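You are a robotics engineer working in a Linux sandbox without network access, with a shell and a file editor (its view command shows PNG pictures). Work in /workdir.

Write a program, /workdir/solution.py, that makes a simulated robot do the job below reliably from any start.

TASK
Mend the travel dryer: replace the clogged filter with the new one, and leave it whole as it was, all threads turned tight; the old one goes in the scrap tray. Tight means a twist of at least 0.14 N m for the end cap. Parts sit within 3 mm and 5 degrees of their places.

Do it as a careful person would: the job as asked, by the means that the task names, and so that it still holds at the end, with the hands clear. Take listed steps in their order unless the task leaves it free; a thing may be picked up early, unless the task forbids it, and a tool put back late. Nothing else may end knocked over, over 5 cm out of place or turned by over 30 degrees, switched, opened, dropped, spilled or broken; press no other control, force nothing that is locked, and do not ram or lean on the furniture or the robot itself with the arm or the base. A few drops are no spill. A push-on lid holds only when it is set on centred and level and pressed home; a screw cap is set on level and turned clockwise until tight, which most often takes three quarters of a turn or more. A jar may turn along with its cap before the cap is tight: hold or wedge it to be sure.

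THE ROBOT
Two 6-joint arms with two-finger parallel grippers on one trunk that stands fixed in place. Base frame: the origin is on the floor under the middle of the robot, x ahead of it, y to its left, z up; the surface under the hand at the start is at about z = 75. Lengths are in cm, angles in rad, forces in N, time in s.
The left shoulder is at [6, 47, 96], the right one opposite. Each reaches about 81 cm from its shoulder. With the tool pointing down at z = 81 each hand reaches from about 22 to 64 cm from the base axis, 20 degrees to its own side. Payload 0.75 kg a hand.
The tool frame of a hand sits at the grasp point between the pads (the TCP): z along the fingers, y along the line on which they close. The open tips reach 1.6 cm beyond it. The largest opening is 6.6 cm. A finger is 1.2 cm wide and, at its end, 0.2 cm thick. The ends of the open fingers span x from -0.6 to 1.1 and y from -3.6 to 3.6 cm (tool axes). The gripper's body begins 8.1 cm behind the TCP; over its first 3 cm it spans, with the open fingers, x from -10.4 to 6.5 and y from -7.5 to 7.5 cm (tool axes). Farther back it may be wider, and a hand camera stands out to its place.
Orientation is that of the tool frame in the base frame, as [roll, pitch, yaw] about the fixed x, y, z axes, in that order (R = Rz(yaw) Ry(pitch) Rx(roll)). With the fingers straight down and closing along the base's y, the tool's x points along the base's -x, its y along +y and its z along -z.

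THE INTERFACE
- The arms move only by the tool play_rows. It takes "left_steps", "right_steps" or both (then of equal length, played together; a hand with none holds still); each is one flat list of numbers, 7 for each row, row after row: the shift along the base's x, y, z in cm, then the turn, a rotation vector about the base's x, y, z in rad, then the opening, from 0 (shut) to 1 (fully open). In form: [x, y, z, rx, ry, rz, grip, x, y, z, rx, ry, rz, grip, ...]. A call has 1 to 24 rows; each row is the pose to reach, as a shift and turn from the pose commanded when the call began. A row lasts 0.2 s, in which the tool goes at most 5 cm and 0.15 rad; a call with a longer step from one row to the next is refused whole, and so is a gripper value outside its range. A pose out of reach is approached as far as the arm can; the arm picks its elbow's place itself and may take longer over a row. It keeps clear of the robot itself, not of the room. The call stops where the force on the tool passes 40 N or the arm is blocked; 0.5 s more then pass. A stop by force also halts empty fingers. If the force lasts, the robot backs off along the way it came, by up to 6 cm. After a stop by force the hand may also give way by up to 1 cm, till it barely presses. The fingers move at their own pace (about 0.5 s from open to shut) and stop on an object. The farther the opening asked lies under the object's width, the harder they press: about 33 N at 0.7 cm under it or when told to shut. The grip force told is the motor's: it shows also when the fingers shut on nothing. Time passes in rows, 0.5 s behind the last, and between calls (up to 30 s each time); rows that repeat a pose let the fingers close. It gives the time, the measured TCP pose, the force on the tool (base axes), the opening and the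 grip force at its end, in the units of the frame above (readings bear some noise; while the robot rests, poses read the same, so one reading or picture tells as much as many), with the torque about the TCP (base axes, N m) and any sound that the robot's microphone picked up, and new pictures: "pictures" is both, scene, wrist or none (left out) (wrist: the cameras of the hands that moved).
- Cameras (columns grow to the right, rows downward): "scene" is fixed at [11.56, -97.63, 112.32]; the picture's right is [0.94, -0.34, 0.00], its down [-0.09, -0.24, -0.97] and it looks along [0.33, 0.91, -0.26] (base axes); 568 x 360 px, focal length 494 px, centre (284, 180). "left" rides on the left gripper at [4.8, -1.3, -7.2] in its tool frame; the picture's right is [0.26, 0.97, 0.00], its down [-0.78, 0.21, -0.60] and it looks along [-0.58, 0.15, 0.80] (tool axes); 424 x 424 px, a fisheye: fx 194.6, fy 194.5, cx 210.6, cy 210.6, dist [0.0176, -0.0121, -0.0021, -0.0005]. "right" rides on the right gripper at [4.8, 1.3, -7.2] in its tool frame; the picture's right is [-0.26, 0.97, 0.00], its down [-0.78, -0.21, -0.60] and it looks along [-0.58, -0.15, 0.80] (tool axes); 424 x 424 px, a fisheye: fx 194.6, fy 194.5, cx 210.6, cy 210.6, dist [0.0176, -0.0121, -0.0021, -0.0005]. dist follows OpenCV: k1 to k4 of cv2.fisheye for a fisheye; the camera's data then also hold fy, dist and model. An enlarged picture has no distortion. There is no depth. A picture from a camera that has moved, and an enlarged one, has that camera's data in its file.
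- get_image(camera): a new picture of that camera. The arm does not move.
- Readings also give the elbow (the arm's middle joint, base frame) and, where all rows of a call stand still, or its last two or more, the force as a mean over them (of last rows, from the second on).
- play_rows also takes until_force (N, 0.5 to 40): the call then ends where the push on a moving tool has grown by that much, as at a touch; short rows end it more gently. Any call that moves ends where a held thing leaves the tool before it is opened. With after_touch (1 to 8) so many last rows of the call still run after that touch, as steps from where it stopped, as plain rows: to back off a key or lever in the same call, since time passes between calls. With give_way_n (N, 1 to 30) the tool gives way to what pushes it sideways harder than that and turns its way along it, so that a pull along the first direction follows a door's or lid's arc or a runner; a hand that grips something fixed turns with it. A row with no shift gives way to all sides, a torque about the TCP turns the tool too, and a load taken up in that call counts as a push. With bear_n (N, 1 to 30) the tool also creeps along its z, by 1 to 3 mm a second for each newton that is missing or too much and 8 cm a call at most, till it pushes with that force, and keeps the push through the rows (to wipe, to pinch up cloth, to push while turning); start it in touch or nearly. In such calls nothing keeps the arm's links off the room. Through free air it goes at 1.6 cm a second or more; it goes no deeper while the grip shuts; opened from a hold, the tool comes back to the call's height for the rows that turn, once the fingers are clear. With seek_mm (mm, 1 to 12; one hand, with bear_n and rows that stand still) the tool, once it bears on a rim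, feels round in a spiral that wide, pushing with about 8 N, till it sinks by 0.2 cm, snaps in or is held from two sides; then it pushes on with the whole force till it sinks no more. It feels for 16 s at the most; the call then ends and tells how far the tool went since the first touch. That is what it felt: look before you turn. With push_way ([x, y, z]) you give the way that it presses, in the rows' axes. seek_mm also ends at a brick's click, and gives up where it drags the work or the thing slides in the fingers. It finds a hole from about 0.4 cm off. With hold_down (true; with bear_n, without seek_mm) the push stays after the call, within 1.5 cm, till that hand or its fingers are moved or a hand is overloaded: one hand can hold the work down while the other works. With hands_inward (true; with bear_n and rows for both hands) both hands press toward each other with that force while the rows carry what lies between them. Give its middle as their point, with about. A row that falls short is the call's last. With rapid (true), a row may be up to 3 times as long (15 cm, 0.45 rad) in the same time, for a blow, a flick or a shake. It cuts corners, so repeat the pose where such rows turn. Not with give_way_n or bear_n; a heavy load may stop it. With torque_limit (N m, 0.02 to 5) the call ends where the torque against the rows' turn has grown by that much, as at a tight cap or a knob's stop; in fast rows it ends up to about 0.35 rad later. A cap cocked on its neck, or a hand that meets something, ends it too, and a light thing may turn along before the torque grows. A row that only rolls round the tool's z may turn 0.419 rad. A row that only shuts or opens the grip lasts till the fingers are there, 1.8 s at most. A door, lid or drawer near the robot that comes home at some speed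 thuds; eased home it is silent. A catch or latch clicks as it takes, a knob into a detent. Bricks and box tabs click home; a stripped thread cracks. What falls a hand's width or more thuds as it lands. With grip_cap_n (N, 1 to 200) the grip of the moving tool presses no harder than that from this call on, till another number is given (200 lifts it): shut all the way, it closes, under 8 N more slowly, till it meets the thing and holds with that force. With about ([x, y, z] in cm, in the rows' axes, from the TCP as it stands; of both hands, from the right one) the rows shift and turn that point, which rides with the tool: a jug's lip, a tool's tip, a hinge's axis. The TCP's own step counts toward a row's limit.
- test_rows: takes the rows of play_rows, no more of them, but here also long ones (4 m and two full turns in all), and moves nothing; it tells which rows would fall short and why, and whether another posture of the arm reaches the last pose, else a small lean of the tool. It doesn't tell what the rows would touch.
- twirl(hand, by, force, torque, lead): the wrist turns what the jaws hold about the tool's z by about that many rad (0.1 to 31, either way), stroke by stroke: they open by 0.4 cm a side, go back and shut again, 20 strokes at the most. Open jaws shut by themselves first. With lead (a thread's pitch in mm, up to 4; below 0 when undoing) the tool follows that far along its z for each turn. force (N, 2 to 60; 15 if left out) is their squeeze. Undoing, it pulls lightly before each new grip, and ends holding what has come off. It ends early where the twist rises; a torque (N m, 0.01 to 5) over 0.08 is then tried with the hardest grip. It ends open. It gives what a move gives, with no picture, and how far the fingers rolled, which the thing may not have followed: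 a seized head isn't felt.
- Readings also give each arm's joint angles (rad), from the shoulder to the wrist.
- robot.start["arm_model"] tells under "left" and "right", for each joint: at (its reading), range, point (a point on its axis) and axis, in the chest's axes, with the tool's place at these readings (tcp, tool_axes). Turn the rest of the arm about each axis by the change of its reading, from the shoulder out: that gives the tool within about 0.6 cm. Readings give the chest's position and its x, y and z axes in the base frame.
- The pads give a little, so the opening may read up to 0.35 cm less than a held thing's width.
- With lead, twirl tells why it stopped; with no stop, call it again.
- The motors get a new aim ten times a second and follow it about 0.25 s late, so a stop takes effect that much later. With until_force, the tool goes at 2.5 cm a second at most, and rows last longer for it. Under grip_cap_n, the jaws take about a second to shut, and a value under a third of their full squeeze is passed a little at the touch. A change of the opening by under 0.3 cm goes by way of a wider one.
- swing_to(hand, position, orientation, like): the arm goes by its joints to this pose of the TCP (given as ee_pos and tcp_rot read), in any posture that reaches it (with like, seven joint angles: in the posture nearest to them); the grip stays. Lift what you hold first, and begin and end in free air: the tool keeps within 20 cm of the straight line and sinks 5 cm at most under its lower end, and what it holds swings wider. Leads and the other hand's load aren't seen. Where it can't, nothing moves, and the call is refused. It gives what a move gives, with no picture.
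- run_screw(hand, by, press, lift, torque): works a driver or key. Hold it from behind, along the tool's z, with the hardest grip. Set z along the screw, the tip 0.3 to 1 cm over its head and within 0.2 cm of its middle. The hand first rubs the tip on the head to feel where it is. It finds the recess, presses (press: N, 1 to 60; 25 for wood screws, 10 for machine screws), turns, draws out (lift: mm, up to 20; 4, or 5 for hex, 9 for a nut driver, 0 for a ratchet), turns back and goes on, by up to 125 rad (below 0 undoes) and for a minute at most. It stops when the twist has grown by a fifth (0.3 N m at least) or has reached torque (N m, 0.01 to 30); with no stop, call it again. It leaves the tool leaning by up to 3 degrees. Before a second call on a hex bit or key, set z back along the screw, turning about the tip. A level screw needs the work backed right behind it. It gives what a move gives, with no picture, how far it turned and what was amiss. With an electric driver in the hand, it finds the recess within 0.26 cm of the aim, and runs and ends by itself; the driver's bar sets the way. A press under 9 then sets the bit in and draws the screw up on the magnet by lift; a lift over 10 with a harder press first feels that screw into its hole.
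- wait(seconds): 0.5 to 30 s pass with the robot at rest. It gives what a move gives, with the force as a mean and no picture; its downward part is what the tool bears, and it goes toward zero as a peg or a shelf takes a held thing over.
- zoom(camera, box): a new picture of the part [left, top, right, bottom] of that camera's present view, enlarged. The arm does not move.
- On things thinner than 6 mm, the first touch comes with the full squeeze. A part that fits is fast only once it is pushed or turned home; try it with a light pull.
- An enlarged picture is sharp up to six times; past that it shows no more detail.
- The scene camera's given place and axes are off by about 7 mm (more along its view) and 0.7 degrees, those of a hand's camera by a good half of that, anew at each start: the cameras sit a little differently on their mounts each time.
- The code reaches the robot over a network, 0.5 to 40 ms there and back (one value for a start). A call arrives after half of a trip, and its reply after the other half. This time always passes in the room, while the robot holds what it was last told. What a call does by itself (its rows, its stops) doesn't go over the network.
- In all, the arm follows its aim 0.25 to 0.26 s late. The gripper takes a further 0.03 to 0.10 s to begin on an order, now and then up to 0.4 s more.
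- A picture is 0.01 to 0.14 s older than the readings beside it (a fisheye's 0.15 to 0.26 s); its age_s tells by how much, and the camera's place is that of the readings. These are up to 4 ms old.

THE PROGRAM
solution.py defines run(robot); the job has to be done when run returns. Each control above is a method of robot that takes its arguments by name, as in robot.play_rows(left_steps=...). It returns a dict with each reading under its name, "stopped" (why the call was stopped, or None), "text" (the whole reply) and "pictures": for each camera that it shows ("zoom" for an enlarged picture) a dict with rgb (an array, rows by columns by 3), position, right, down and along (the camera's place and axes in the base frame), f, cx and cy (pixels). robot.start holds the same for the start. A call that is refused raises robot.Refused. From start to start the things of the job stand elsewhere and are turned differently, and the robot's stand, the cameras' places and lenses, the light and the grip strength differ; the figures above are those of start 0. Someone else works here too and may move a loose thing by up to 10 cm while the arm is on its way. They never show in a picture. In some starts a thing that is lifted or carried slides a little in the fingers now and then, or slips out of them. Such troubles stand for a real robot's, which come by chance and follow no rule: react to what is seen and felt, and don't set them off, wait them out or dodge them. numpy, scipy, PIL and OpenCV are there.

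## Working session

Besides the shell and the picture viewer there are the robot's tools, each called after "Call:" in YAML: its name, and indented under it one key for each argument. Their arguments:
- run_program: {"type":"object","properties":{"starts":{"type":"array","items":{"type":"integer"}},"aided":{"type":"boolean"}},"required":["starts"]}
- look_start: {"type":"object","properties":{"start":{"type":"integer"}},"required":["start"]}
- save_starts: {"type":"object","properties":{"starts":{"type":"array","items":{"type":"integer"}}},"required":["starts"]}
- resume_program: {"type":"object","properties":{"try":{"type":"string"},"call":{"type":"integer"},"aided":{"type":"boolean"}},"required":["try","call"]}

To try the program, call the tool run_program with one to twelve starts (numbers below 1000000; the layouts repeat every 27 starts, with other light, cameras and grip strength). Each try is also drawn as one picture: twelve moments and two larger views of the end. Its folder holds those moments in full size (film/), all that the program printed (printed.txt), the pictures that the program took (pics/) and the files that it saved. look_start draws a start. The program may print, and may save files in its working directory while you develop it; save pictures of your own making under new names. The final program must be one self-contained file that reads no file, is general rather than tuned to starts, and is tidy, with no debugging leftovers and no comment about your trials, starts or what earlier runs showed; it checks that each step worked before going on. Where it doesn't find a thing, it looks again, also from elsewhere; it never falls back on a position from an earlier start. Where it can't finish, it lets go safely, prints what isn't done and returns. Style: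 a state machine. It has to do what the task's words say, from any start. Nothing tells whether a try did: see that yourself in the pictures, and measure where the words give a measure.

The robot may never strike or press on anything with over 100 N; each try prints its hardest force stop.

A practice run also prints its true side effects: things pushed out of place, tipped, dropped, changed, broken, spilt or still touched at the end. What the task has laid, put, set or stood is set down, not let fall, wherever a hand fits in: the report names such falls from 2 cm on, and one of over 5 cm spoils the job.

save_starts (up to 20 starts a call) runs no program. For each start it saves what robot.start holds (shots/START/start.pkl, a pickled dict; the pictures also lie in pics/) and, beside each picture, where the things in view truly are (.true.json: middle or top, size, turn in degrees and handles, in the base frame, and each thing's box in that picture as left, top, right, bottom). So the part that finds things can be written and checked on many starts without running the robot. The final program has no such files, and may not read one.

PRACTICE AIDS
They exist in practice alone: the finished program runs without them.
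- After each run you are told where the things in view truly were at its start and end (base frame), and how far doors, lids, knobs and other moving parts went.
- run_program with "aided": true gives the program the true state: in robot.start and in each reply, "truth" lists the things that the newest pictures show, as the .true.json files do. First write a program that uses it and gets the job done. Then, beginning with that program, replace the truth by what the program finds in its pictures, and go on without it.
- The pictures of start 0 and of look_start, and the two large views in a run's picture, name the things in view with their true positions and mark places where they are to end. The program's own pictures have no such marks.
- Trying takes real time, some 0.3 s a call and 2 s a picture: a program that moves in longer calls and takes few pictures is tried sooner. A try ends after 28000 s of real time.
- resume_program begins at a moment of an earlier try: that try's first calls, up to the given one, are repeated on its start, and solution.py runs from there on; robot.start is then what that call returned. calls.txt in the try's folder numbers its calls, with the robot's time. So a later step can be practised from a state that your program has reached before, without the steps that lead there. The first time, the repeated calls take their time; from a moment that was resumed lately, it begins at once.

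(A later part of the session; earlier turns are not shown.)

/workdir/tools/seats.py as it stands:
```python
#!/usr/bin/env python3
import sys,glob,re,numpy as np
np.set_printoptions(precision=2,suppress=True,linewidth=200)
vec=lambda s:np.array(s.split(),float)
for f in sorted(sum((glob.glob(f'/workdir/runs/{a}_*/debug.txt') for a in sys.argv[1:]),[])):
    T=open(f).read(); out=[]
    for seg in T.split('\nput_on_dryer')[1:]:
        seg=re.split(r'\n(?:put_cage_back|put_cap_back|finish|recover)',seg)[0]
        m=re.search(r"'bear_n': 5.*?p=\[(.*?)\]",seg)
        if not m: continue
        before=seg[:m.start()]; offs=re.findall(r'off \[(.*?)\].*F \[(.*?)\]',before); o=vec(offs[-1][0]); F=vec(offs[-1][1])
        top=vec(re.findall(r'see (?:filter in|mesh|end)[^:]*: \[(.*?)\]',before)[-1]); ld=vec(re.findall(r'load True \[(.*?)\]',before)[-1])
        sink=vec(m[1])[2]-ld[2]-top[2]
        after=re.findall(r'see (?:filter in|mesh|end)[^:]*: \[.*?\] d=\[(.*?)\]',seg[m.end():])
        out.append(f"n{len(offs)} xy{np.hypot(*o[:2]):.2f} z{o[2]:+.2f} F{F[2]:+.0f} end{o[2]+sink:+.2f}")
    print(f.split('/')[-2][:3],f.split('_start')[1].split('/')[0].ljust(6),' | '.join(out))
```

Call:
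run_program:
  starts: [240435,114346,454034,211332,879340,798044,838329,674413,374201,168786,865954,52850]

```text
start 240435: the program ran to its end; ended at 530 s after 292 calls; force stops 0; side effects: none; picture: runs/036_start240435/film.png
truly, at the start (base frame, cm): cordless travel dryer middle [28.4, 1.4, 83.4], turned -80.0 degrees; new filter middle [37.6, 24.1, 76.5], turned -123.0 degrees; end cap middle [27.7, 5.2, 92.5], turned -80.0 degrees; scrap tray top [39.0, -20.7, 75.4], turned -61.0 degrees; scrap tray middle [39.0, -20.7, 76.4], turned -61.0 degrees; old toothbrush middle [51.0, -3.5, 75.8], turned -10.0 degrees; brush-cleaning rake middle [50.1, 3.0, 75.7], turned 10.0 degrees; sponge middle [50.0, 20.0, 76.6]; lilac hairbrush middle [55.6, 11.0, 76.4], turned 3.0 degrees
truly, at the end (base frame, cm): cordless travel dryer middle [27.9, 1.7, 83.4], turned -78.0 degrees; end cap middle [27.1, 5.5, 92.5], turned 32.0 degrees; clogged filter middle [39.0, -20.3, 76.9], turned -132.0 degrees; scrap tray top [39.1, -20.7, 75.4], turned -61.0 degrees; scrap tray middle [39.1, -20.7, 76.4], turned -61.0 degrees; hair dryer plug middle [52.8, 42.5, 79.1], turned -90.0 degrees; sponge middle [50.0, 20.0, 76.6]; spray bottle trigger middle [65.3, 44.5, 97.5], turned to -0.0 degrees (shut 0.0, open 20.0); dryer leaflet middle [66.5, -28.5, 88.3], turned -90.0 degrees
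truly, parts that move: spray bottle trigger turns from 0 (shut) to 20 (open) degrees: -0 at the start, -0 to -0 on the way, -0 at the end; centre table drawer slides from 0 (shut) to 344 (open) mm: 0 at the start, 0 to 0 on the way, 0 at the end; middle left table drawer slides from 0 (shut) to 344 (open) mm: 0 at the start, 0 to 0 on the way, 0 at the end; hair dryer switch slides from 0 (shut) to 24 (open) mm: -0 at the start, -0 to -0 on the way, -0 at the end
#292 Done

start 114346: the program ran to its end; ended at 484 s after 275 calls; force stops 0; side effects: none; picture: runs/036_start114346/film.png
truly, at the start (base frame, cm): cordless travel dryer middle [29.1, -0.6, 83.4], turned -128.0 degrees; new filter middle [26.1, 15.6, 76.5], turned -76.0 degrees; end cap middle [31.5, 2.5, 92.5], turned -128.0 degrees; scrap tray top [31.1, -22.4, 75.4], turned -68.0 degrees; scrap tray middle [31.1, -22.4, 76.4], turned -68.0 degrees; brush-cleaning rake middle [50.1, 3.0, 75.7], turned 10.0 degrees; sponge middle [50.0, 20.0, 76.6]; old toothbrush middle [51.0, -3.5, 75.8], turned -10.0 degrees; lilac hairbrush middle [55.6, 11.0, 76.4], turned 3.0 degrees
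truly, at the end (base frame, cm): cordless travel dryer middle [28.3, -0.2, 83.4], turned -126.0 degrees; end cap middle [30.6, 2.9, 92.5], turned -6.0 degrees; clogged filter middle [31.3, -22.1, 76.9], turned -96.0 degrees; scrap tray top [31.1, -22.4, 75.4], turned -68.0 degrees; scrap tray middle [31.1, -22.4, 76.4], turned -68.0 degrees; hair dryer plug middle [52.8, 42.5, 79.1], turned -90.0 degrees; sponge middle [50.0, 20.0, 76.6]; spray bottle trigger middle [65.3, 44.5, 97.5], turned to -0.0 degrees (shut 0.0, open 20.0); dryer leaflet middle [66.5, -28.5, 88.3], turned -90.0 degrees
truly, parts that move: spray bottle trigger turns from 0 (shut) to 20 (open) degrees: -0 at the start, -0 to -0 on the way, -0 at the end; hair dryer switch slides from 0 (shut) to 24 (open) mm: -0 at the start, -0 to -0 on the way, -0 at the end
#275 Done

start 454034: the program ran to its end; ended at 560 s after 308 calls; force stops 0; side effects: none; picture: runs/036_start454034/film.png
truly, at the start (base frame, cm): cordless travel dryer middle [31.8, 2.6, 83.4], turned -101.0 degrees; new filter middle [40.5, 24.9, 76.5], turned 145.0 degrees; end cap middle [32.5, 6.5, 92.5], turned -101.0 degrees; scrap tray top [35.5, -21.3, 75.4], turned -122.0 degrees; scrap tray middle [35.5, -21.3, 76.4], turned -122.0 degrees; old toothbrush middle [51.0, -3.5, 75.8], turned -10.0 degrees; brush-cleaning rake middle [50.1, 3.0, 75.7], turned 10.0 degrees; sponge middle [50.0, 20.0, 76.6]
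truly, at the end (base frame, cm): cordless travel dryer middle [31.6, 2.9, 83.4], turned -99.0 degrees; end cap middle [32.2, 6.7, 92.5], turned 6.0 degrees; clogged filter middle [35.8, -21.3, 76.9], turned -159.0 degrees; scrap tray top [35.5, -21.3, 75.4], turned -122.0 degrees; scrap tray middle [35.5, -21.3, 76.4], turned -122.0 degrees; hair dryer plug middle [52.8, 42.5, 79.1], turned -90.0 degrees; sponge middle [50.0, 20.0, 76.6]; dryer leaflet middle [66.5, -28.5, 88.3], turned -90.0 degrees
truly, parts that move: spray bottle trigger turns from 0 (shut) to 20 (open) degrees: -0 at the start, -0 to -0 on the way, -0 at the end; hair dryer switch slides from 0 (shut) to 24 (open) mm: -0 at the start, -0 to -0 on the way, -0 at the end
#150 Trouble: the new filter is not under the left hand
#308 Done

start 211332: the program ran to its end; ended at 601 s after 330 calls; force stops 0; side effects: none; picture: runs/036_start211332/film.png
truly, at the start (base frame, cm): cordless travel dryer middle [28.7, -2.5, 83.4], turned -131.0 degrees; new filter middle [37.1, 15.0, 76.5], turned 44.0 degrees; end cap middle [31.3, 0.4, 92.5], turned -131.0 degrees; scrap tray top [31.5, -26.4, 75.4], turned -114.0 degrees; sponge middle [50.0, 20.0, 76.6]; scrap tray middle [31.5, -26.4, 76.4], turned -114.0 degrees; brush-cleaning rake middle [50.1, 3.0, 75.7], turned 10.0 degrees; lilac hairbrush middle [55.6, 11.0, 76.4], turned 3.0 degrees; old toothbrush middle [51.0, -3.5, 75.8], turned -10.0 degrees; plastic cup middle [65.5, 20.0, 80.0], turned -90.0 degrees; hair dryer plug middle [52.8, 42.5, 79.1], turned -90.0 degrees
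truly, at the end (base frame, cm): cordless travel dryer middle [28.7, -2.4, 83.4], turned -127.0 degrees; end cap middle [31.0, 0.8, 92.5], turned -22.0 degrees; clogged filter middle [31.8, -26.5, 76.9], turned -93.0 degrees; scrap tray top [31.5, -26.4, 75.4], turned -114.0 degrees; scrap tray middle [31.5, -26.4, 76.4], turned -114.0 degrees; hair dryer plug middle [52.8, 42.5, 79.1], turned -90.0 degrees; sponge middle [50.0, 20.0, 76.6]; dryer leaflet middle [66.5, -28.5, 88.3], turned -90.0 degrees
truly, parts that move: spray bottle trigger turns from 0 (shut) to 20 (open) degrees: -0 at the start, -0 to -0 on the way, -0 at the end; hair dryer switch slides from 0 (shut) to 24 (open) mm: -0 at the start, -0 to -0 on the way, -0 at the end
#159 Trouble: the new filter is not under the left hand
#330 Done

start 879340: the program ran to its end; ended at 560 s after 300 calls; force stops 0; side effects: none; picture: runs/036_start879340/film.png
truly, at the start (base frame, cm): cordless travel dryer middle [33.2, 4.5, 83.4], turned -66.0 degrees; new filter middle [37.3, 31.8, 76.5], turned 52.0 degrees; end cap middle [31.6, 8.1, 92.5], turned -66.0 degrees; scrap tray top [47.2, -17.0, 75.4], turned -77.0 degrees; scrap tray middle [47.2, -17.0, 76.4], turned -77.0 degrees; sponge middle [55.0, 25.0, 76.6]; old toothbrush middle [56.0, 1.5, 75.8], turned -10.0 degrees; brush-cleaning rake middle [55.1, 8.0, 75.7], turned 10.0 degrees; hair dryer plug middle [57.8, 47.5, 79.1], turned -90.0 degrees; lilac hairbrush middle [60.6, 16.0, 76.4], turned 3.0 degrees
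truly, at the end (base frame, cm): cordless travel dryer middle [32.4, 5.5, 83.4], turned -63.0 degrees; end cap middle [30.6, 9.0, 92.5], turned 25.0 degrees; clogged filter middle [48.1, -16.1, 76.9], turned -71.0 degrees; scrap tray top [47.2, -17.0, 75.4], turned -77.0 degrees; scrap tray middle [47.2, -17.0, 76.4], turned -77.0 degrees; sponge middle [55.0, 25.0, 76.6]; hair dryer plug middle [57.8, 47.5, 79.1], turned -90.0 degrees
truly, parts that move: spray bottle trigger turns from 0 (shut) to 20 (open) degrees: -0 at the start, -0 to -0 on the way, -0 at the end; hair dryer switch slides from 0 (shut) to 24 (open) mm: -0 at the start, -0 to -0 on the way, -0 at the end; top left table drawer slides from 0 (shut) to 344 (open) mm: 0 at the start, 0 to 0 on the way, 0 at the end
#207 Trouble: the end cap is not under the left hand
#300 Done

start 798044: the program ran to its end; ended at 489 s after 275 calls; force stops 0; side effects: none; picture: runs/036_start798044/film.png
truly, at the start (base frame, cm): cordless travel dryer middle [32.9, 7.0, 83.4], turned -39.0 degrees; new filter middle [30.6, 21.7, 76.5], turned -97.0 degrees; end cap middle [29.9, 9.5, 92.5], turned -39.0 degrees; scrap tray top [30.5, -14.8, 75.4], turned -75.0 degrees; scrap tray middle [30.5, -14.8, 76.4], turned -75.0 degrees; sponge middle [55.0, 30.0, 76.6]; hair dryer plug middle [57.8, 52.5, 79.1], turned -90.0 degrees; spray bottle trigger middle [70.3, 54.5, 97.5], turned to -0.0 degrees (shut 0.0, open 20.0); lilac hairbrush middle [60.6, 21.0, 76.4], turned 3.0 degrees; plastic cup middle [70.5, 30.0, 80.0], turned -90.0 degrees; brush-cleaning rake middle [55.1, 13.0, 75.7], turned 10.0 degrees; old toothbrush middle [56.0, 6.5, 75.8], turned -10.0 degrees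; spray bottle middle [74.0, 54.5, 88.5], turned 0.0 degrees; top left table drawer middle [40.6, 33.6, 61.9], slid to 0.0 (shut 0.0, open 34.4)
truly, at the end (base frame, cm): cordless travel dryer middle [32.3, 7.6, 83.4], turned -40.0 degrees; end cap middle [29.3, 10.1, 92.5], turned 126.0 degrees; clogged filter middle [30.3, -14.6, 76.9], turned -10.0 degrees; scrap tray top [30.5, -14.7, 75.4], turned -75.0 degrees; scrap tray middle [30.5, -14.7, 76.4], turned -75.0 degrees; sponge middle [55.0, 30.0, 76.6]; brush-cleaning rake middle [55.1, 13.0, 75.7], turned 10.0 degrees
truly, parts that move: spray bottle trigger turns from 0 (shut) to 20 (open) degrees: -0 at the start, -0 to -0 on the way, -0 at the end; top left table drawer slides from 0 (shut) to 344 (open) mm: 0 at the start, 0 to 0 on the way, 0 at the end; hair dryer switch slides from 0 (shut) to 24 (open) mm: -0 at the start, -0 to -0 on the way, -0 at the end; centre table drawer slides from 0 (shut) to 344 (open) mm: 0 at the start, 0 to 0 on the way, 0 at the end
#275 Done

start 838329: the program ran to its end; ended at 502 s after 281 calls; force stops 0; side effects: none; picture: runs/036_start838329/film.png
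truly, at the start (base frame, cm): cordless travel dryer middle [33.0, 9.4, 83.4], turned -96.0 degrees; new filter middle [38.8, 30.1, 76.5], turned 75.0 degrees; end cap middle [33.4, 13.2, 92.5], turned -96.0 degrees; scrap tray top [31.2, -14.6, 75.4], turned -80.0 degrees; scrap tray middle [31.2, -14.6, 76.4], turned -80.0 degrees; sponge middle [50.0, 25.0, 76.6]; old toothbrush middle [51.0, 1.5, 75.8], turned -10.0 degrees; brush-cleaning rake middle [50.1, 8.0, 75.7], turned 10.0 degrees; spray bottle trigger middle [65.3, 49.5, 97.5], turned to -0.0 degrees (shut 0.0, open 20.0); hair dryer plug middle [52.8, 47.5, 79.1], turned -90.0 degrees; lilac hairbrush middle [55.6, 16.0, 76.4], turned 3.0 degrees; plastic cup middle [65.5, 25.0, 80.0], turned -90.0 degrees
truly, at the end (base frame, cm): cordless travel dryer middle [31.9, 9.7, 83.4], turned -95.0 degrees; end cap middle [32.2, 13.5, 92.5], turned 14.0 degrees; clogged filter middle [31.0, -13.9, 76.9], turned -61.0 degrees; scrap tray top [31.2, -14.6, 75.4], turned -80.0 degrees; scrap tray middle [31.2, -14.6, 76.4], turned -80.0 degrees; sponge middle [50.0, 25.0, 76.6]; hair dryer plug middle [52.8, 47.5, 79.1], turned -90.0 degrees; spray bottle trigger middle [65.3, 49.5, 97.5], turned to -0.0 degrees (shut 0.0, open 20.0); dryer leaflet middle [66.5, -23.5, 88.3], turned -90.0 degrees; brush-cleaning rake middle [50.1, 8.0, 75.7], turned 10.0 degrees; lilac hairbrush middle [55.6, 16.0, 76.4], turned 3.0 degrees
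truly, parts that move: spray bottle trigger turns from 0 (shut) to 20 (open) degrees: -0 at the start, -0 to -0 on the way, -0 at the end; hair dryer switch slides from 0 (shut) to 24 (open) mm: -0 at the start, -0 to -0 on the way, -0 at the end
#281 Done

start 674413: the program ran to its end; ended at 520 s after 290 calls; force stops 0; side effects: none; picture: runs/036_start674413/film.png
truly, at the start (base frame, cm): cordless travel dryer middle [27.2, -5.5, 83.4], turned -74.0 degrees; new filter middle [29.4, 9.8, 76.5], turned -176.0 degrees; end cap middle [26.1, -1.7, 92.5], turned -74.0 degrees; scrap tray top [31.3, -28.3, 75.4], turned -118.0 degrees; sponge middle [50.0, 15.0, 76.6]; scrap tray middle [31.3, -28.3, 76.4], turned -118.0 degrees; brush-cleaning rake middle [50.1, -2.0, 75.7], turned 10.0 degrees; old toothbrush middle [51.0, -8.5, 75.8], turned -10.0 degrees; lilac hairbrush middle [55.6, 6.0, 76.4], turned 3.0 degrees
truly, at the end (base frame, cm): cordless travel dryer middle [26.7, -5.3, 83.4], turned -74.0 degrees; end cap middle [25.6, -1.6, 92.5], turned 37.0 degrees; clogged filter middle [31.6, -28.0, 76.9], turned -42.0 degrees; scrap tray top [31.3, -28.3, 75.4], turned -118.0 degrees; scrap tray middle [31.3, -28.3, 76.4], turned -118.0 degrees; hair dryer plug middle [52.8, 37.5, 79.1], turned -90.0 degrees; sponge middle [50.0, 15.0, 76.6]; old toothbrush middle [51.0, -8.5, 75.8], turned -10.0 degrees; dryer leaflet middle [68.5, -33.5, 88.3], turned -89.0 degrees
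truly, parts that move: spray bottle trigger turns from 0 (shut) to 20 (open) degrees: -0 at the start, -0 to -0 on the way, -0 at the end; hair dryer switch slides from 0 (shut) to 24 (open) mm: -0 at the start, -0 to -0 on the way, -0 at the end
#290 Done

start 374201: the program ran to its end; ended at 494 s after 273 calls; force stops 0; side effects: none; picture: runs/036_start374201/film.png
truly, at the start (base frame, cm): cordless travel dryer middle [35.3, 5.1, 83.4], turned -96.0 degrees; new filter middle [31.2, 22.5, 76.5], turned -141.0 degrees; end cap middle [35.7, 9.0, 92.5], turned -96.0 degrees; scrap tray top [43.1, -17.6, 75.4], turned -104.0 degrees; scrap tray middle [43.1, -17.6, 76.4], turned -104.0 degrees; sponge middle [55.0, 25.0, 76.6]; old toothbrush middle [56.0, 1.5, 75.8], turned -10.0 degrees; brush-cleaning rake middle [55.1, 8.0, 75.7], turned 10.0 degrees
truly, at the end (base frame, cm): cordless travel dryer middle [35.1, 5.5, 83.4], turned -95.0 degrees; end cap middle [35.4, 9.4, 92.5], turned 29.0 degrees; clogged filter middle [43.3, -17.5, 76.9], turned -148.0 degrees; scrap tray top [43.1, -17.5, 75.4], turned -104.0 degrees; scrap tray middle [43.1, -17.5, 76.4], turned -104.0 degrees; sponge middle [55.0, 25.0, 76.6]
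truly, parts that move: spray bottle trigger turns from 0 (shut) to 20 (open) degrees: -0 at the start, -0 to -0 on the way, -0 at the end; hair dryer switch slides from 0 (shut) to 24 (open) mm: -0 at the start, -0 to -0 on the way, -0 at the end
#273 Done

start 168786: the program ran to its end; ended at 533 s after 305 calls; force stops 0; side effects: none; picture: runs/036_start168786/film.png
truly, at the start (base frame, cm): cordless travel dryer middle [33.3, 10.9, 83.4], turned -145.0 degrees; new filter middle [36.3, 34.1, 76.5], turned -113.0 degrees; end cap middle [36.5, 13.1, 92.5], turned -145.0 degrees; scrap tray top [46.0, -10.0, 75.4], turned -68.0 degrees; scrap tray middle [46.0, -10.0, 76.4], turned -68.0 degrees; old toothbrush middle [56.0, 6.5, 75.8], turned -10.0 degrees; brush-cleaning rake middle [55.1, 13.0, 75.7], turned 10.0 degrees
truly, at the end (base frame, cm): cordless travel dryer middle [33.1, 12.0, 83.4], turned -141.0 degrees; end cap middle [36.2, 14.5, 92.5], turned 7.0 degrees; clogged filter middle [46.3, -10.1, 76.9], turned -130.0 degrees; scrap tray top [45.9, -10.0, 75.4], turned -68.0 degrees; sponge middle [55.0, 30.0, 76.6]; scrap tray middle [45.9, -10.0, 76.4], turned -68.0 degrees; brush-cleaning rake middle [55.1, 13.0, 75.7], turned 10.0 degrees; hair dryer plug middle [57.8, 52.5, 79.1], turned -90.0 degrees
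truly, parts that move: spray bottle trigger turns from 0 (shut) to 20 (open) degrees: -0 at the start, -0 to -0 on the way, -0 at the end; top left table drawer slides from 0 (shut) to 344 (open) mm: 0 at the start, 0 to 0 on the way, 0 at the end; centre table drawer slides from 0 (shut) to 344 (open) mm: 0 at the start, 0 to 0 on the way, 0 at the end; middle left table drawer slides from 0 (shut) to 344 (open) mm: 0 at the start, 0 to 0 on the way, 0 at the end; hair dryer switch slides from 0 (shut) to 24 (open) mm: -0 at the start, -0 to -0 on the way, -0 at the end
#305 Done

start 865954: the program ran to its end; ended at 509 s after 263 calls; force stops 0; side effects: none; picture: runs/036_start865954/film.png
truly, at the start (base frame, cm): cordless travel dryer middle [27.8, 8.2, 83.4], turned -107.0 degrees; new filter middle [32.3, 32.4, 76.5], turned 8.0 degrees; end cap middle [29.0, 11.9, 92.5], turned -107.0 degrees; scrap tray top [30.5, -16.0, 75.4], turned -85.0 degrees; sponge middle [50.0, 30.0, 76.6]; mint hairbrush middle [62.6, -44.8, 76.4], turned 6.0 degrees; flat hair tangle middle [66.7, -44.5, 78.2]; brush-cleaning rake middle [50.1, 13.0, 75.7], turned 10.0 degrees; pink hairbrush middle [62.9, -56.8, 76.4], turned -5.0 degrees; long hair tangle middle [67.4, -56.7, 78.2]; lilac hairbrush middle [55.6, 21.0, 76.4], turned 3.0 degrees; hair dryer plug middle [52.8, 52.5, 79.1], turned -90.0 degrees; round hair tangle middle [70.6, -43.8, 78.2]; spray bottle trigger middle [65.3, 54.5, 97.5], turned to -0.0 degrees (shut 0.0, open 20.0); plastic cup middle [65.5, 30.0, 80.0], turned -90.0 degrees; old toothbrush middle [51.0, 6.5, 75.8], turned -10.0 degrees
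truly, at the end (base frame, cm): cordless travel dryer middle [27.2, 8.5, 83.4], turned -105.0 degrees; end cap middle [28.2, 12.3, 92.5], turned 8.0 degrees; clogged filter middle [30.5, -16.0, 76.9], turned -152.0 degrees; scrap tray top [30.5, -16.0, 75.4], turned -85.0 degrees; scrap tray middle [30.5, -16.0, 76.4], turned -85.0 degrees; sponge middle [50.0, 30.0, 76.6]; hair dryer plug middle [52.8, 52.5, 79.1], turned -90.0 degrees; brush-cleaning rake middle [50.1, 13.0, 75.7], turned 10.0 degrees; lilac hairbrush middle [55.6, 21.0, 76.4], turned 3.0 degrees; plastic cup middle [65.5, 30.0, 80.0], turned -90.0 degrees; old toothbrush middle [51.0, 6.5, 75.8], turned -10.0 degrees
truly, parts that move: spray bottle trigger turns from 0 (shut) to 20 (open) degrees: -0 at the start, -0 to -0 on the way, -0 at the end; hair dryer switch slides from 0 (shut) to 24 (open) mm: -0 at the start, -0 to -0 on the way, -0 at the end; top right table drawer slides from 0 (shut) to 344 (open) mm: 0 at the start, 0 to 0 on the way, 0 at the end
#263 Done

start 52850: the program ran to its end; ended at 506 s after 274 calls; force stops 0; side effects: none; picture: runs/036_start52850/film.png
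truly, at the start (base frame, cm): cordless travel dryer middle [25.3, 1.5, 83.4], turned -84.0 degrees; new filter middle [38.4, 3.2, 76.5], turned -167.0 degrees; end cap middle [24.9, 5.4, 92.5], turned -84.0 degrees; scrap tray top [27.0, -20.1, 75.4], turned -108.0 degrees; sponge middle [50.0, 20.0, 76.6]; scrap tray middle [27.0, -20.1, 76.4], turned -108.0 degrees; hair dryer plug middle [52.8, 42.5, 79.1], turned -90.0 degrees; brush-cleaning rake middle [50.1, 3.0, 75.7], turned 10.0 degrees; lilac hairbrush middle [55.6, 11.0, 76.4], turned 3.0 degrees; spray bottle trigger middle [65.3, 44.5, 97.5], turned to -0.0 degrees (shut 0.0, open 20.0); plastic cup middle [65.5, 20.0, 80.0], turned -90.0 degrees; old toothbrush middle [51.0, -3.5, 75.8], turned -10.0 degrees
truly, at the end (base frame, cm): cordless travel dryer middle [24.7, 1.5, 83.4], turned -83.0 degrees; end cap middle [24.2, 5.4, 92.5], turned 30.0 degrees; clogged filter middle [27.2, -19.5, 76.9], turned -42.0 degrees; scrap tray top [27.0, -20.1, 75.4], turned -108.0 degrees; scrap tray middle [27.0, -20.1, 76.4], turned -108.0 degrees; hair dryer plug middle [52.8, 42.5, 79.1], turned -90.0 degrees; sponge middle [50.0, 20.0, 76.6]; dryer leaflet middle [66.5, -28.5, 88.3], turned -90.0 degrees
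truly, parts that move: spray bottle trigger turns from 0 (shut) to 20 (open) degrees: -0 at the start, -0 to -0 on the way, -0 at the end; hair dryer switch slides from 0 (shut) to 24 (open) mm: -0 at the start, -0 to -0 on the way, -0 at the end
#274 Done
```

```bash
cd /workdir && for s in 454034 211332 879340; do echo == $s; n=$(grep -n "Trouble" runs/036_start$s/debug.txt | head -1 | cut -d: -f1); sed -n "$((n-7)),$((n+32))p" runs/036_start$s/debug.txt | cut -c1-150 | grep -v "swing_to"; done
```

```text
== 454034
  #137 see dryer: [30.42  7.62 92.15] d=[1.69 0.09 0.19] tilt=[-0.5 -1.5] share=0.70 yaw=-97 
    #140 t=267 r {'grip_cap_n': 200} p=[29.03 -3.64 87.5 ] F=[-0.7, -1.3, -0.6] T=[0.17, 0.13, 0.1] w=2.96 gf=33.4 j6=0.475 
topmost #140 t=267
  #143 see empty neck: [32.3  6.7 91.3] d=[ 0.19  0.13 -0.31] tilt=[ 0.6 -0.1] share=0.94 
  #148 see new filter: [40.64 24.87 77.77] d=[ 0.15  0.05 -0.23] tilt=[0.5 0. ] share=0.77 
    lean left [ 0.1 -0.3 -0. ] [40.69 24.87 77.78]
  #150 see new filter: [40.33 25.22 77.56] d=[-0.36  0.35 -0.22] tilt=[-0.1 -0.5] share=0.07 
Trouble: the new filter is not under the left hand
recover #150 t=280
release #153 t=288
take_stock #159 t=300
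find_dryer #159 t=300
  #162 see dryer: [32.59  6.45 90.36] d=[ 1.59  0.45 -1.44] tilt=[-0.8 -2.2] share=0.62 yaw=-98 
  #162 see dryer: [32.58  6.46 90.4 ] d=[ 0.85  0.59 -1.4 ] tilt=[-1.  -2.5] share=0.63 yaw=-98 
topmost #162 t=302
  #165 see empty neck: [32.3   6.74 91.28] d=[ 0.18  0.09 -0.33] tilt=[ 0.4 -0.1] share=0.90 
insert_new_filter #165 t=308
hold #165 t=308
  #168 see dryer: [29.85  7.41 91.67] d=[-2.45  0.68  0.06] tilt=[-0.  1.] share=0.81 yaw=-96 
  #168 see dryer: [29.85  7.41 91.67] d=[-3.18  0.83  0.07] tilt=[-0.  1.] share=0.81 yaw=-96 
    lean right [ 1.8 -0.7  0. ] [29.85  7.48 92.  ]
  #171 see dryer: [30.41  7.67 92.19] d=[0.56 0.19 0.19] tilt=[-0.4 -1.4] share=0.74 yaw=-97 
  #171 see dryer: [30.38  7.28 92.28] d=[-0.2  -0.07  0.29] tilt=[-0.5 -3.2] share=0.49 yaw=-104 
  #171 see dryer: [30.42  7.67 92.18] d=[1.32 0.16 0.19] tilt=[-0.3 -1.3] share=0.77 yaw=-97 
    #174 t=331 r {'grip_cap_n': 200} p=[29.13 -3.51 87.42] F=[-0.5, 0.2, -0.1] T=[0.11, 0.07, -0.08] w=2.97 gf=33.3 j6=0.476 
topmost #174 t=331
  #177 see empty neck: [32.36  6.83 91.29] d=[ 0.24  0.   -0.32] tilt=[ 0.6 -0.1] share=0.90 
  #182 see new filter: [44.72 25.45 77.65] d=[ 0.19 -0.4  -0.13] tilt=[1.8 0.7] share=0.09 
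  #183 see new filter: [39.57 25.13 78.79] d=[-0.15 -0.1   1.02] tilt=[-0.8 -0. ] share=0.04 
  #184 see new filter: [37.77 25.47 78.45] d=[-0.51 -0.47  0.67] tilt=[1.1 0.2] share=0.04 
find_part #184 t=341 left new filter
  #187 see new filter: [36.92 18.19 77.82] d=[-0.01 -0.25 -0.18] tilt=[0.8 0.9] share=0.71 
  #190 see new filter: [36.9  18.39 77.78] d=[ 0.16  0.03 -0.22] tilt=[ 0.5 -0.2] share=0.79 
    lean left [-0.1 -0.3 -0. ] [36.96 18.37 77.78]
  #192 see new filter: [36.91 18.37 77.74] d=[-0.05  0.   -0.04] tilt=[0.1 0.1] share=0.80 
  #194 see new filter: [36.95 18.33 77.76] d=[ 0.04 -0.04  0.02] tilt=[-0.1  0.2] share=0.80 
    #195 t=359 l {'grip_cap_n': 24} p=[37.14 18.35 78.32] F=[4.4, -4.1, 1.0] T=[0.21, 0.06, 0.02] w=4.03 gf=22.2 j6=0.834 
put_on_dryer #196 t=361
== 211332
  #145 see dryer: [30.77  1.22 92.23] d=[-0.86  0.77  0.14] tilt=[ 0.3 -0.2] share=0.76 yaw=-130 
    #149 t=281 r {'grip_cap_n': 200} p=[23.65 -7.48 87.78] F=[-0.4, -1.1, 0.9] T=[-0.2, 0.14, 0.03] w=3.01 gf=22.5 j6=-0.213 
topmost #149 t=281
  #152 see empty neck: [31.56  0.72 91.35] d=[ 0.18  0.04 -0.34] tilt=[ 0.2 -0.5] share=0.88 
  #157 see new filter: [37.31 15.2  77.84] d=[ 0.17  0.06 -0.16] tilt=[ 0.  -0.2] share=0.80 
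    lean left [ 0.3 -1.1 -0. ] [37.31 15.17 77.84]
  #159 see new filter: [37.52 15.74 77.15] d=[ 0.2   0.57 -0.7 ] tilt=[0.5 0.1] share=0.06 
Trouble: the new filter is not under the left hand
recover #159 t=294
release #162 t=302
take_stock #168 t=314
find_dryer #168 t=314
  #171 see dryer: [31.74  0.55 90.72] d=[ 0.74 -0.45 -1.08] tilt=[2.1 3.7] share=0.74 yaw=-129 
  #171 see dryer: [31.26  1.15 93.69] d=[-0.29  0.65  1.89] tilt=[ 0.5 -0.1] share=0.55 yaw=-130 
  #171 see dryer: [31.46  0.89 92.45] d=[ 1.09 -0.53  0.65] tilt=[-0.1 -0.9] share=0.66 yaw=-128 
topmost #171 t=317
  #174 see empty neck: [31.55  0.7  91.35] d=[ 0.17  0.06 -0.34] tilt=[ 0.2 -0.4] share=0.86 
insert_new_filter #174 t=324
hold #174 t=324
  #177 see dryer: [31.12  1.05 92.15] d=[-0.43  0.36  0.46] tilt=[-0.1  0.2] share=0.85 yaw=-128 
  #177 see dryer: [31.13  1.06 92.15] d=[-0.96  0.88  0.46] tilt=[-0.1  0.1] share=0.87 yaw=-128 
    lean right [-1.9  0.9  0. ] [31.12  1.06 92.17]
  #181 see dryer: [30.76  1.25 92.2 ] d=[-0.35  0.19  0.03] tilt=[ 0.3 -0. ] share=0.78 yaw=-128 
  #181 see dryer: [30.78  1.25 92.2 ] d=[-0.89  0.69  0.03] tilt=[ 0.4 -0.1] share=0.78 yaw=-128 
    #184 t=344 r {'grip_cap_n': 200} p=[23.83 -7.62 87.81] F=[-0.9, -0.2, 1.0] T=[0.02, 0.05, -0.05] w=3.0 gf=22.0 j6=-0.185 
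topmost #184 t=344
  #187 see empty neck: [31.61  0.74 91.35] d=[ 0.23  0.05 -0.34] tilt=[ 0.2 -0.5] share=0.92 
  #192 see new filter: [33.83 15.35 76.47] d=[ 0.09  0.1  -1.37] tilt=[-0.3 -0.6] share=0.09 
  #193 see new filter: [35.95 14.98 78.05] d=[ 0.16 -0.1   0.21] tilt=[0.8 1.7] share=0.08 
  #194 see new filter: [36.63 14.39 78.5 ] d=[-0.6  -0.44  0.66] tilt=[-1.5 -2.2] share=0.04 
find_part #194 t=354 left new filter
  #197 see new filter: [32.5   9.99 77.91] d=[-0.06  0.02 -0.09] tilt=[ 0.2 -0.3] share=0.72 
release #198 t=364
  #205 see new filter: [32.38 10.15 77.84] d=[ 0.14 -0.01 -0.16] tilt=[-0.1 -0.3] share=0.82 
    lean left [ 0.2 -1.  -0. ] [32.38 10.11 77.84]
  #207 see new filter: [32.41 10.11 77.82] d=[ 0.04 -0.   -0.02] tilt=[-0.2 -0.1] share=0.84 
  #209 see new filter: [32.37 10.21 77.84] d=[-0.04  0.1   0.02] tilt=[ 0.1 -0.1] share=0.88 
== 879340
    off [ 0.15 -0.11  0.91] [0.2 0.1] F [ 0.7 -1.8  0.8]
    #197 t=362 l {'bear_n': 5, 'push_way': [0, 0, -1]} p=[31.37  8.66 93.84] F=[0.2, 0.3, 6.6] T=[0.06, 0.06, -0.06] w=4.69 gf=22.0 j6=0.997 
  #200 see mesh cage: [31.48  8.63 93.44] d=[ 0.24 -0.18 -0.13] tilt=[-0.5 -0.7] share=0.71 
put_cap_back #200 t=366
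  #205 see end cap: [31.76 24.05 78.19] d=[ 0.22 -0.   -0.07] tilt=[0.3 0.3] share=0.90 
    lean left [ 0.3 -0.3  0. ] [31.79 24.09 78.19]
  #207 see end cap: [32.39 23.69 77.33] d=[ 0.6  -0.39 -0.87] tilt=[0.3 0.2] share=0.09 
Trouble: the end cap is not under the left hand
recover #207 t=376
release #210 t=383
take_stock #216 t=395
find_dryer #216 t=395
  #219 see dryer: [31.75  8.94 92.29] d=[1.75 1.94 0.49] tilt=[-0.7 -1.5] share=0.67 yaw=-58 
  #219 see dryer: [31.7   8.95 92.27] d=[1.11 1.49 0.47] tilt=[-1.  -1.5] share=0.64 yaw=-58 
topmost #219 t=397
  #222 see mesh cage: [31.42  8.73 93.54] d=[ 0.22  0.11 -0.03] tilt=[0.1 0.2] share=0.82 
put_cap_back #222 t=403
  #227 see end cap: [35.22 22.92 78.47] d=[-0.45 -0.41  0.28] tilt=[ 0.9 -1.1] share=0.14 
find_part #227 t=410 left end cap
  #230 see end cap: [38.07 22.94 77.93] d=[ 0.48 -0.24 -0.47] tilt=[0.3 0.4] share=0.91 
  #233 see end cap: [37.4  22.64 78.16] d=[ 0.25  0.04 -0.24] tilt=[0.2 0.2] share=0.82 
    lean left [ 0.3 -0.2  0. ] [37.42 22.67 78.16]
  #235 see end cap: [37.35 22.73 78.22] d=[-0.07  0.06  0.06] tilt=[ 0.1 -0. ] share=0.82 
  #237 see end cap: [37.39 22.7  78.23] d=[ 0.03 -0.03  0.02] tilt=[-0.   0.1] share=0.82 
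    #238 t=427 l {'grip_cap_n': 24} p=[37.36 22.53 77.64] F=[2.5, -2.1, 0.4] T=[0.12, 0.1, 0.05] w=5.73 gf=21.8 j6=0.627 
put_on_dryer #239 t=428
hold #239 t=428
  #242 see dryer: [30.95  8.3  92.46] d=[-0.47 -0.43  0.79] tilt=[-1.   1.3] share=0.77 yaw=-61 
  #242 see dryer: [30.93  8.32 92.47] d=[-1.15 -0.76  0.79] tilt=[-1.   1.2] share=0.72 yaw=-62 
    lean right [-1.8  6.6  0.1] [30.88  8.38 93.01]
  #245 see dryer: [30.81  8.88 92.83] d=[-0.08  0.51 -0.18] tilt=[ 1.1 -1.8] share=0.67 yaw=-62 
  #245 see dryer: [31.13  7.93 92.99] d=[-0.44 -0.76 -0.01] tilt=[ 2.1 -3.3] share=0.47 yaw=-70 
  #245 see dryer: [30.86  8.76 92.81] d=[ 0.6   0.79 -0.19] tilt=[ 1.2 -1.3] share=0.42 yaw=-51 
  #245 see dryer: [31.18  7.81 93.07] d=[-1.26 -1.1   0.07] tilt=[ 2.9 -4.9] share=0.43 yaw=-77 
  #245 see dryer: [31.18  7.77 93.15] d=[1.59 0.4  0.15] tilt=[ 3.2 -6.6] share=0.48 yaw=-46 
    #248 t=452 r {'grip_cap_n': 200} p=[36.19 -1.15 88.07] F=[2.7, 0.8, 0.7] T=[0.1, 0.07, 0.12] w=3.0 gf=31.9 j6=-2.274 
  #251 see end cap: [31.34  8.73 99.94] d=[0.02 0.01 0.02] tilt=[-0.4 -0.3] share=0.86 
    load True [-0.04  0.01 -0.62] [-0.1 -0.3] 5.73
```

```bash
cd /workdir && python3 tools/digest.py 036 | cut -c1-260
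```

```text
036_start114346 twist [-0.01, 0.34, 0.34, 0.36, 0.38, 0.4, 0.39, 0.35, 0.36, 0.4, 0.36, 0.57] offs 11 takes 5 holds 2 Fmax 15 loadfail 0 cpu 65 calls 275 []
      dryed=[0.7, 0.73] filtn=[0.76, 0.78] cape=[0.81, 0.81] cagem=[0.75, 0.82] trays=[0.88, 0.88] neckf=[0.8, 0.83] filtc=[0.83, 0.83] necke=[0.92] neckd=[0.72, 0.74]
036_start168786 twist [0.03, 0.28, 0.32, 0.33, 0.34, 0.35, 0.38, 0.39, 0.32, 0.36, 0.32, 0.37, 0.3, 0.35, -0.03, 0.34, 0.35, 0.32, 0.41, 0.41, 0.4, 0.4, 0.42, 0.55] offs 15 takes 6 holds 2 Fmax 12 loadfail 0 cpu 78 calls 305 []
      dryed=[0.68, 0.69] filtn=[0.72, 0.76] cape=[0.82, 0.82] cagem=[0.8, 0.84] trays=[0.75, 0.79] neckf=[0.77, 0.81] filtc=[0.8, 0.88] necke=[0.99] neckd=[0.67, 0.7]
036_start211332 twist [-0.06, 0.16, 0.55] offs 10 takes 5 holds 4 Fmax 16 loadfail 0 cpu 106 calls 330 []
      dryed=[0.26, 0.71] filtn=[0.04, 0.06] cape=[0.82, 0.82] cagem=[0.69, 0.79] trays=[0.88, 0.89] neckf=[0.64, 0.82] filtc=[0.61, 0.78] necke=[0.86, 0.88] neckd=[0.71, 0.73]
036_start240435 twist [-0.04, 0.37, 0.28, 0.35, 0.33, 0.39, 0.37, 0.35, 0.37, 0.34, 0.38, 0.34, 0.36, 0.53] offs 16 takes 5 holds 2 Fmax 13 loadfail 0 cpu 89 calls 292 []
      dryed=[0.62, 0.66] filtn=[0.65, 0.69] cape=[0.82, 0.82] cagem=[0.8, 0.81] trays=[0.83, 0.87] neckf=[0.8, 0.85] filtc=[0.91, 0.94] necke=[0.97] neckd=[0.98, 1.0]
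036_start374201 twist [0.02, 0.31, 0.5] offs 11 takes 5 holds 2 Fmax 15 loadfail 0 cpu 74 calls 273 []
      dryed=[0.66, 0.71] filtn=[0.73, 0.75] cape=[0.81, 0.81] cagem=[0.78, 0.8] trays=[0.68, 0.74] neckf=[0.77, 0.81] filtc=[0.79, 0.9] necke=[0.94] neckd=[1.0, 1.0]
036_start454034 twist [-0.08, 0.39, 0.64] offs 12 takes 5 holds 3 Fmax 13 loadfail 0 cpu 93 calls 308 []
      dryed=[0.62, 0.63] filtn=[0.04, 0.04] cape=[0.82, 0.82] cagem=[0.74, 0.78] trays=[0.77, 0.92] neckf=[0.8, 0.82] filtc=[0.82, 0.92] necke=[0.9, 0.9] neckd=[0.83, 0.85]
036_start52850 twist [0.07, 0.33, 0.32, 0.33, 0.56] offs 12 takes 5 holds 2 Fmax 17 loadfail 0 cpu 93 calls 274 []
      dryed=[0.66, 0.67] filtn=[0.33, 0.34] cape=[0.81, 0.82] cagem=[0.72, 0.75] trays=[0.72, 0.87] neckf=[0.79, 0.85] filtc=[0.83, 0.87] necke=[0.93] neckd=[1.0, 1.0]
036_start674413 twist [-0.01, 0.32, 0.36, 0.36, 0.35, 0.36, 0.35, 0.66] offs 13 takes 5 holds 2 Fmax 19 loadfail 0 cpu 89 calls 290 []
      dryed=[0.67, 0.69] filtn=[0.72, 0.72] cape=[0.81, 0.81] cagem=[0.71, 0.73] trays=[0.87, 0.92] neckf=[0.75, 0.78] filtc=[0.74, 0.76] necke=[0.92] neckd=[1.0, 1.0]
036_start798044 twist [-0.09, 0.38, 0.36, 0.84] offs 13 takes 5 holds 2 Fmax 15 loadfail 0 cpu 70 calls 275 []
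      dryed=[0.62, 0.66] filtn=[0.73, 0.77] cape=[0.81, 0.82] cagem=[0.78, 0.8] trays=[0.83, 0.87] neckf=[0.72, 0.74] filtc=[0.82, 0.83] necke=[0.94] neckd=[1.0, 1.0]
036_start838329 twist [-0.1, 0.29, 0.76] offs 12 takes 5 holds 2 Fmax 15 loadfail 0 cpu 86 calls 281 []
      dryed=[0.64, 0.66] filtn=[0.68, 0.71] cape=[0.83, 0.83] cagem=[0.75, 0.78] trays=[0.92, 0.92] neckf=[0.76, 0.81] filtc=[0.86, 0.88] necke=[0.9] neckd=[0.98, 0.98]
036_start865954 twist [-0.14, 0.32, 0.3, 0.52] offs 14 takes 5 holds 2 Fmax 9 loadfail 0 cpu 104 calls 263 []
      dryed=[0.47, 0.71] filtn=[0.65, 0.69] cape=[0.84, 0.86] cagem=[0.7, 0.74] trays=[0.65, 0.76] neckf=[0.81, 0.81] filtc=[0.88, 0.88] necke=[0.94] neckd=[1.0, 1.0]
036_start879340 twist [-0.01, 0.32, 0.44] offs 13 takes 5 holds 3 Fmax 13 loadfail 0 cpu 105 calls 300 []
      dryed=[0.65, 0.67] filtn=[0.7, 0.71] cape=[0.09, 0.14] cagem=[0.69, 0.71] trays=[0.7, 0.8] neckf=[0.79, 0.8] filtc=[0.92, 0.93] necke=[0.92] neckd=[1.0, 1.0]
```

```bash
cd /workdir && cat tools/slides.py; python3 tools/slides.py 036 | cut -c1-220 | head -40; python3 tools/seats.py 036 | cut -c1-200
```

```text
#!/usr/bin/env python3
import sys,glob,re,numpy as np
np.set_printoptions(precision=1,suppress=True,linewidth=200)
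for f in sorted(glob.glob(f'/workdir/runs/{sys.argv[1]}_*/debug.txt')):
    L=open(f).read().split('\n'); nf=[]; groups=[]
    for l in L:
        m=re.match(r'  #(\d+) see new filter: \[(.*?)\].*share=([\d.]+)',l)
        if m and float(m[3])>0.6:
            p=np.array(m[2].split(),float)
            if p[2]<80.5: nf.append(p)
        if 'grip_cap_n\': 24' in l: groups.append([])
        if l.startswith('    load') and groups: groups[-1].append([float(x) for x in re.findall(r'-?\d+\.\d*',l)])
    print(f.split('/')[-2],'filter moved',round(np.linalg.norm((nf[0]-nf[-1])[:2]),1) if nf else None,' '.join(f"[{g[0][0]:.1f},{g[0][2]:.1f} d{np.ptp(np.array(g)[:,[0,2]],axis=0).max():.1f} t{np.ptp(np.array(g)[:,3]):.0f}]" for g in groups if g))
036_start114346 filter moved 0.6 [-0.1,-0.7 d0.0 t0] [-0.1,0.5 d0.0 t0] [0.1,0.6 d0.0 t0] [-0.1,0.4 d0.0 t0] [-0.1,0.4 d0.0 t0] [-0.1,-0.8 d0.0 t0]
036_start168786 filter moved 0.7 [0.0,-0.7 d0.0 t0] [-0.1,0.4 d0.0 t0] [-1.1,1.4 d0.0 t0] [-0.0,0.5 d0.0 t0] [-0.2,0.3 d0.0 t0] [-0.0,-0.7 d0.0 t1]
036_start211332 filter moved 6.3 [-0.1,-0.6 d0.0 t0] [0.0,0.3 d0.0 t0] [-0.1,0.3 d0.0 t0] [-0.1,0.5 d0.0 t0] [-0.1,0.3 d0.0 t0] [0.0,-0.6 d0.0 t0]
036_start240435 filter moved 0.6 [-0.2,-0.2 d0.0 t0] [-0.1,0.5 d0.0 t0] [-0.3,0.6 d0.0 t0] [0.2,0.5 d0.0 t0] [0.0,0.2 d0.0 t0] [-0.0,-0.7 d0.0 t1]
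036_start374201 filter moved 1.6 [-0.1,0.9 d0.0 t0] [-0.2,0.7 d0.0 t0] [0.1,1.4 d0.0 t1] [-0.1,0.6 d0.0 t0] [-0.1,0.4 d0.0 t0] [0.1,-0.6 d0.0 t1]
036_start454034 filter moved 7.4 [0.0,-0.7 d0.0 t0] [0.1,0.6 d0.0 t0] [-0.1,0.8 d0.0 t0] [0.2,0.6 d0.0 t0] [0.2,0.3 d0.0 t0] [-0.1,-0.6 d0.0 t1]
036_start52850 filter moved 0.9 [0.0,-0.8 d0.0 t0] [-0.1,0.2 d0.0 t0] [-0.3,0.7 d0.0 t1] [0.1,0.6 d0.0 t0] [-0.2,0.2 d0.1 t0] [0.0,-0.7 d0.0 t1]
036_start674413 filter moved 3.0 [0.1,-0.7 d0.0 t0] [0.0,0.2 d0.0 t0] [-0.1,0.4 d0.0 t0] [0.1,0.5 d0.0 t0] [0.1,0.3 d0.0 t0] [0.1,-0.7 d0.0 t1]
036_start798044 filter moved 3.2 [-0.1,-0.6 d0.0 t0] [-0.1,0.1 d0.0 t0] [-0.3,0.6 d0.0 t0] [0.0,0.4 d0.0 t0] [-0.1,0.4 d0.0 t0] [0.1,-0.6 d0.0 t0]
036_start838329 filter moved 2.2 [0.1,-0.8 d0.0 t0] [0.0,0.3 d0.0 t0] [-0.4,0.7 d0.0 t0] [-0.1,0.5 d0.0 t0] [-0.0,0.5 d0.0 t1] [0.1,-0.6 d0.0 t1]
036_start865954 filter moved 3.2 [0.0,-0.4 d0.0 t0] [-0.1,0.5 d0.0 t0] [-0.2,0.8 d0.0 t0] [-0.2,0.5 d0.0 t0] [-0.0,0.4 d0.0 t1] [0.0,-0.6 d0.0 t1]
036_start879340 filter moved 0.3 [0.1,-0.8 d0.0 t0] [-0.0,0.2 d0.0 t0] [-0.3,0.6 d0.0 t0] [0.0,0.4 d0.0 t0] [-0.1,0.3 d0.0 t1] [-0.0,-0.6 d0.0 t1]
036 114346 n3 xy0.05 z-0.68 F+1 end-1.40 | n3 xy0.16 z+0.67 F-1 end-0.06 | n5 xy0.03 z-0.45 F+7 end-0.45
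036 168786 n4 xy0.04 z-0.73 F-0 end-1.43 | n6 xy0.07 z+1.10 F+1 end-0.05 | n5 xy0.04 z-0.44 F+4 end-0.45
036 211332 n3 xy0.07 z-0.87 F+1 end-1.45 | n3 xy0.06 z+0.42 F+2 end-0.02 | n4 xy0.02 z-0.42 F-2 end-0.50
036 240435 n6 xy0.07 z-0.83 F+1 end-1.42 | n6 xy0.14 z+1.11 F-0 end-0.07 | n4 xy0.03 z-0.45 F+7 end-0.45
036 374201 n3 xy0.01 z-0.55 F+1 end-1.39 | n5 xy0.13 z+0.95 F+1 end-0.18 | n3 xy0.03 z-0.39 F+3 end-0.40
036 454034 n4 xy0.08 z-0.72 F-0 end-1.38 | n4 xy0.08 z+0.81 F-0 end-0.09 | n4 xy0.04 z-0.46 F+4 end-0.46
036 52850  n3 xy0.08 z-0.88 F-2 end-1.39 | n3 xy0.14 z+0.72 F-1 end-0.10 | n6 xy0.02 z-0.45 F+3 end-0.47
036 674413 n3 xy0.06 z-0.57 F-4 end-1.36 | n4 xy0.05 z+1.02 F+0 end+0.03 | n6 xy0.02 z-0.42 F-1 end-0.44
036 798044 n6 xy0.07 z-0.56 F+0 end-1.50 | n3 xy0.05 z+0.79 F-1 end-0.05 | n4 xy0.04 z-0.44 F+3 end-0.44
036 838329 n5 xy0.04 z-0.75 F-0 end-1.40 | n4 xy0.17 z+0.82 F-0 end-0.03 | n3 xy0.03 z-0.41 F+5 end-0.43
036 865954 n4 xy0.04 z-0.77 F+1 end-1.38 | n6 xy0.12 z+0.76 F-1 end-0.05 | n4 xy0.03 z-0.46 F+5 end-0.46
036 879340 n4 xy0.04 z-0.73 F+0 end-1.43 | n6 xy0.19 z+0.91 F+1 end-0.01 | n3 xy0.04 z-0.45 F+4 end-0.45
```

```bash
cd /workdir && ls runs | sed 's/_start.*//' | uniq -c | awk '{printf "%s×%s ", $2, $1}'; echo; grep -il "crack\|strip" runs/*/printed.txt runs/*/debug.txt runs/*/calls.txt 2>/dev/null | head; grep -l "torque" src/exp*.py; cat src/exp12.py src/exp11.py; n=$(grep -n "twist" runs/036_start798044/debug.txt | head -1 | cut -d: -f1); sed -n "$((n-8)),$((n+8))p" runs/036_start798044/debug.txt | cut -c1-330
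```

```text
003×1 004×1 005×1 006×1 007×2 008×1 009×1 010×1 011×1 012×1 013×1 014×1 015×1 016×2 017×2 018×1 019×1 020×1 021×1 022×1 023×4 024×12 025×1 026×1 027×1 028×1 029×12 030×12 033×2 034×12 035×2 036×12 
src/exp12.py

RESUME=("024_start21","unscrew_cap")
def show(job, tag):
    h=job.left; job.link.call("get_image", camera="scene")
    c=truth("end cap"); d=truth("cordless travel dryer")
    builtins.print(tag, h.position, "%.2f"%h.angles[5], h.opening, h.reading("force")[2], h.reading("torque")[2], "cap", c and (c["centre"], round(c["yaw"]), c["tilt"]), d and (d["centre"], d["tilt"]), job.right.reading("force")[2], job.right.position[2])
def experiment(job, state):
    h=job.left; h.correction=turn(np.radians([-2.7,0.6,0])); h.grip=0
    show(job,"start")
    for i in range(5):
        r=h.play([np.r_[0,0,0.25,0,0,0]]*2); show(job,f"up {i} {_said(r)[:60]}")
    for i in range(5):
        r=h.play([np.r_[0,0,-0.25,0,0,0]]*2); show(job,f"down {i} {_said(r)[:60]}")
    for i in range(6):
        r=h.play([np.r_[0,0,0,0.1*k*UP] for k in (1,2,3,4)], bear_n=1, push_way=[0,0,1], torque_limit=0.4); s=_said(r)
        show(job,f"{i} {s[:100]}")
        if h.position[2]>97: break
def run(robot):
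    link = Link(robot); c = np.array(truth(link, "end cap")["centre"]); u = heading(math.radians(truth(link, "end cap")["yaw"]))
    scene_zoom(link, c - 8 * UP + 4 * u, 11.5); scene_zoom(link, c - 5 * UP + 7 * u, 6)
  #252 see end cap: [30.52 10.92 93.93] d=[-0.14  0.01 -0.09] tilt=[0.3 0.4] share=0.90 
  #254 see end cap: [30.51 10.97 93.97] d=[-0.02  0.04  0.03] tilt=[0.2 0.1] share=0.90 
  #256 see end cap: [30.54 10.9  93.93] d=[ 0.04 -0.07 -0.03] tilt=[0.1 0.2] share=0.90 
  #258 see end cap: [30.5  10.93 93.95] d=[-0.04  0.03  0.02] tilt=[0.2 0.2] share=0.90 
    #259 t=457 l {'grip_cap_n': 24} p=[30.51 10.91 93.37] F=[-2.4, 2.4, -1.0] T=[-0.15, -0.04, -0.04] w=5.73 gf=21.3 j6=2.866 
    #260 t=462 l {'torque_limit': 0.14} p=[30.42 10.92 93.36] F=[-5.2, 6.4, -0.8] T=[-0.23, -0.41, 0.02] w=5.73 gf=21.6 j6=1.424 
    #261 t=468 l {'torque_limit': 0.14} p=[30.52 10.86 93.31] F=[-0.6, -0.6, 1.2] T=[0.35, -0.23, 0.2] w=5.73 gf=21.7 j6=0.003 
    #262 t=469 l {'torque_limit': 0.14} p=[30.61 10.86 93.27] F=[1.9, -1.9, 0.4] T=[0.19, -0.09, -0.4] w=5.69 gf=20.6 j6=-0.169 stopped in row 3 (left hand): the torque grew by the amount asked; the commanded pose is now the measured one
    twist [-0.12 -0.12 -0.09] -0.169
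    twist [-0.19 -0.12  0.38] -0.171
    twist [ 0.15 -0.15  0.36] -0.182
    twist [ 0.17 -0.16  0.84] -0.187
  #270 see end cap: [30.69 11.11 94.  ] d=[-0.2   0.53  0.04] tilt=[0.4 0.4] share=0.81 
finish #270 t=478
release #271 t=481
    #275 t=489 r swing_to p=[ 30.13 -31.81 106.48] F=[5.7, 3.7, 2.7] T=[0.05, 0.03, 0.08] w=6.58 gf=0.1 j6=0.517 
Done: take out the clogged filter; put it in the scrap tray; put in the new filter and the mesh cage, and turn the end cap tight; take the hands clear
```

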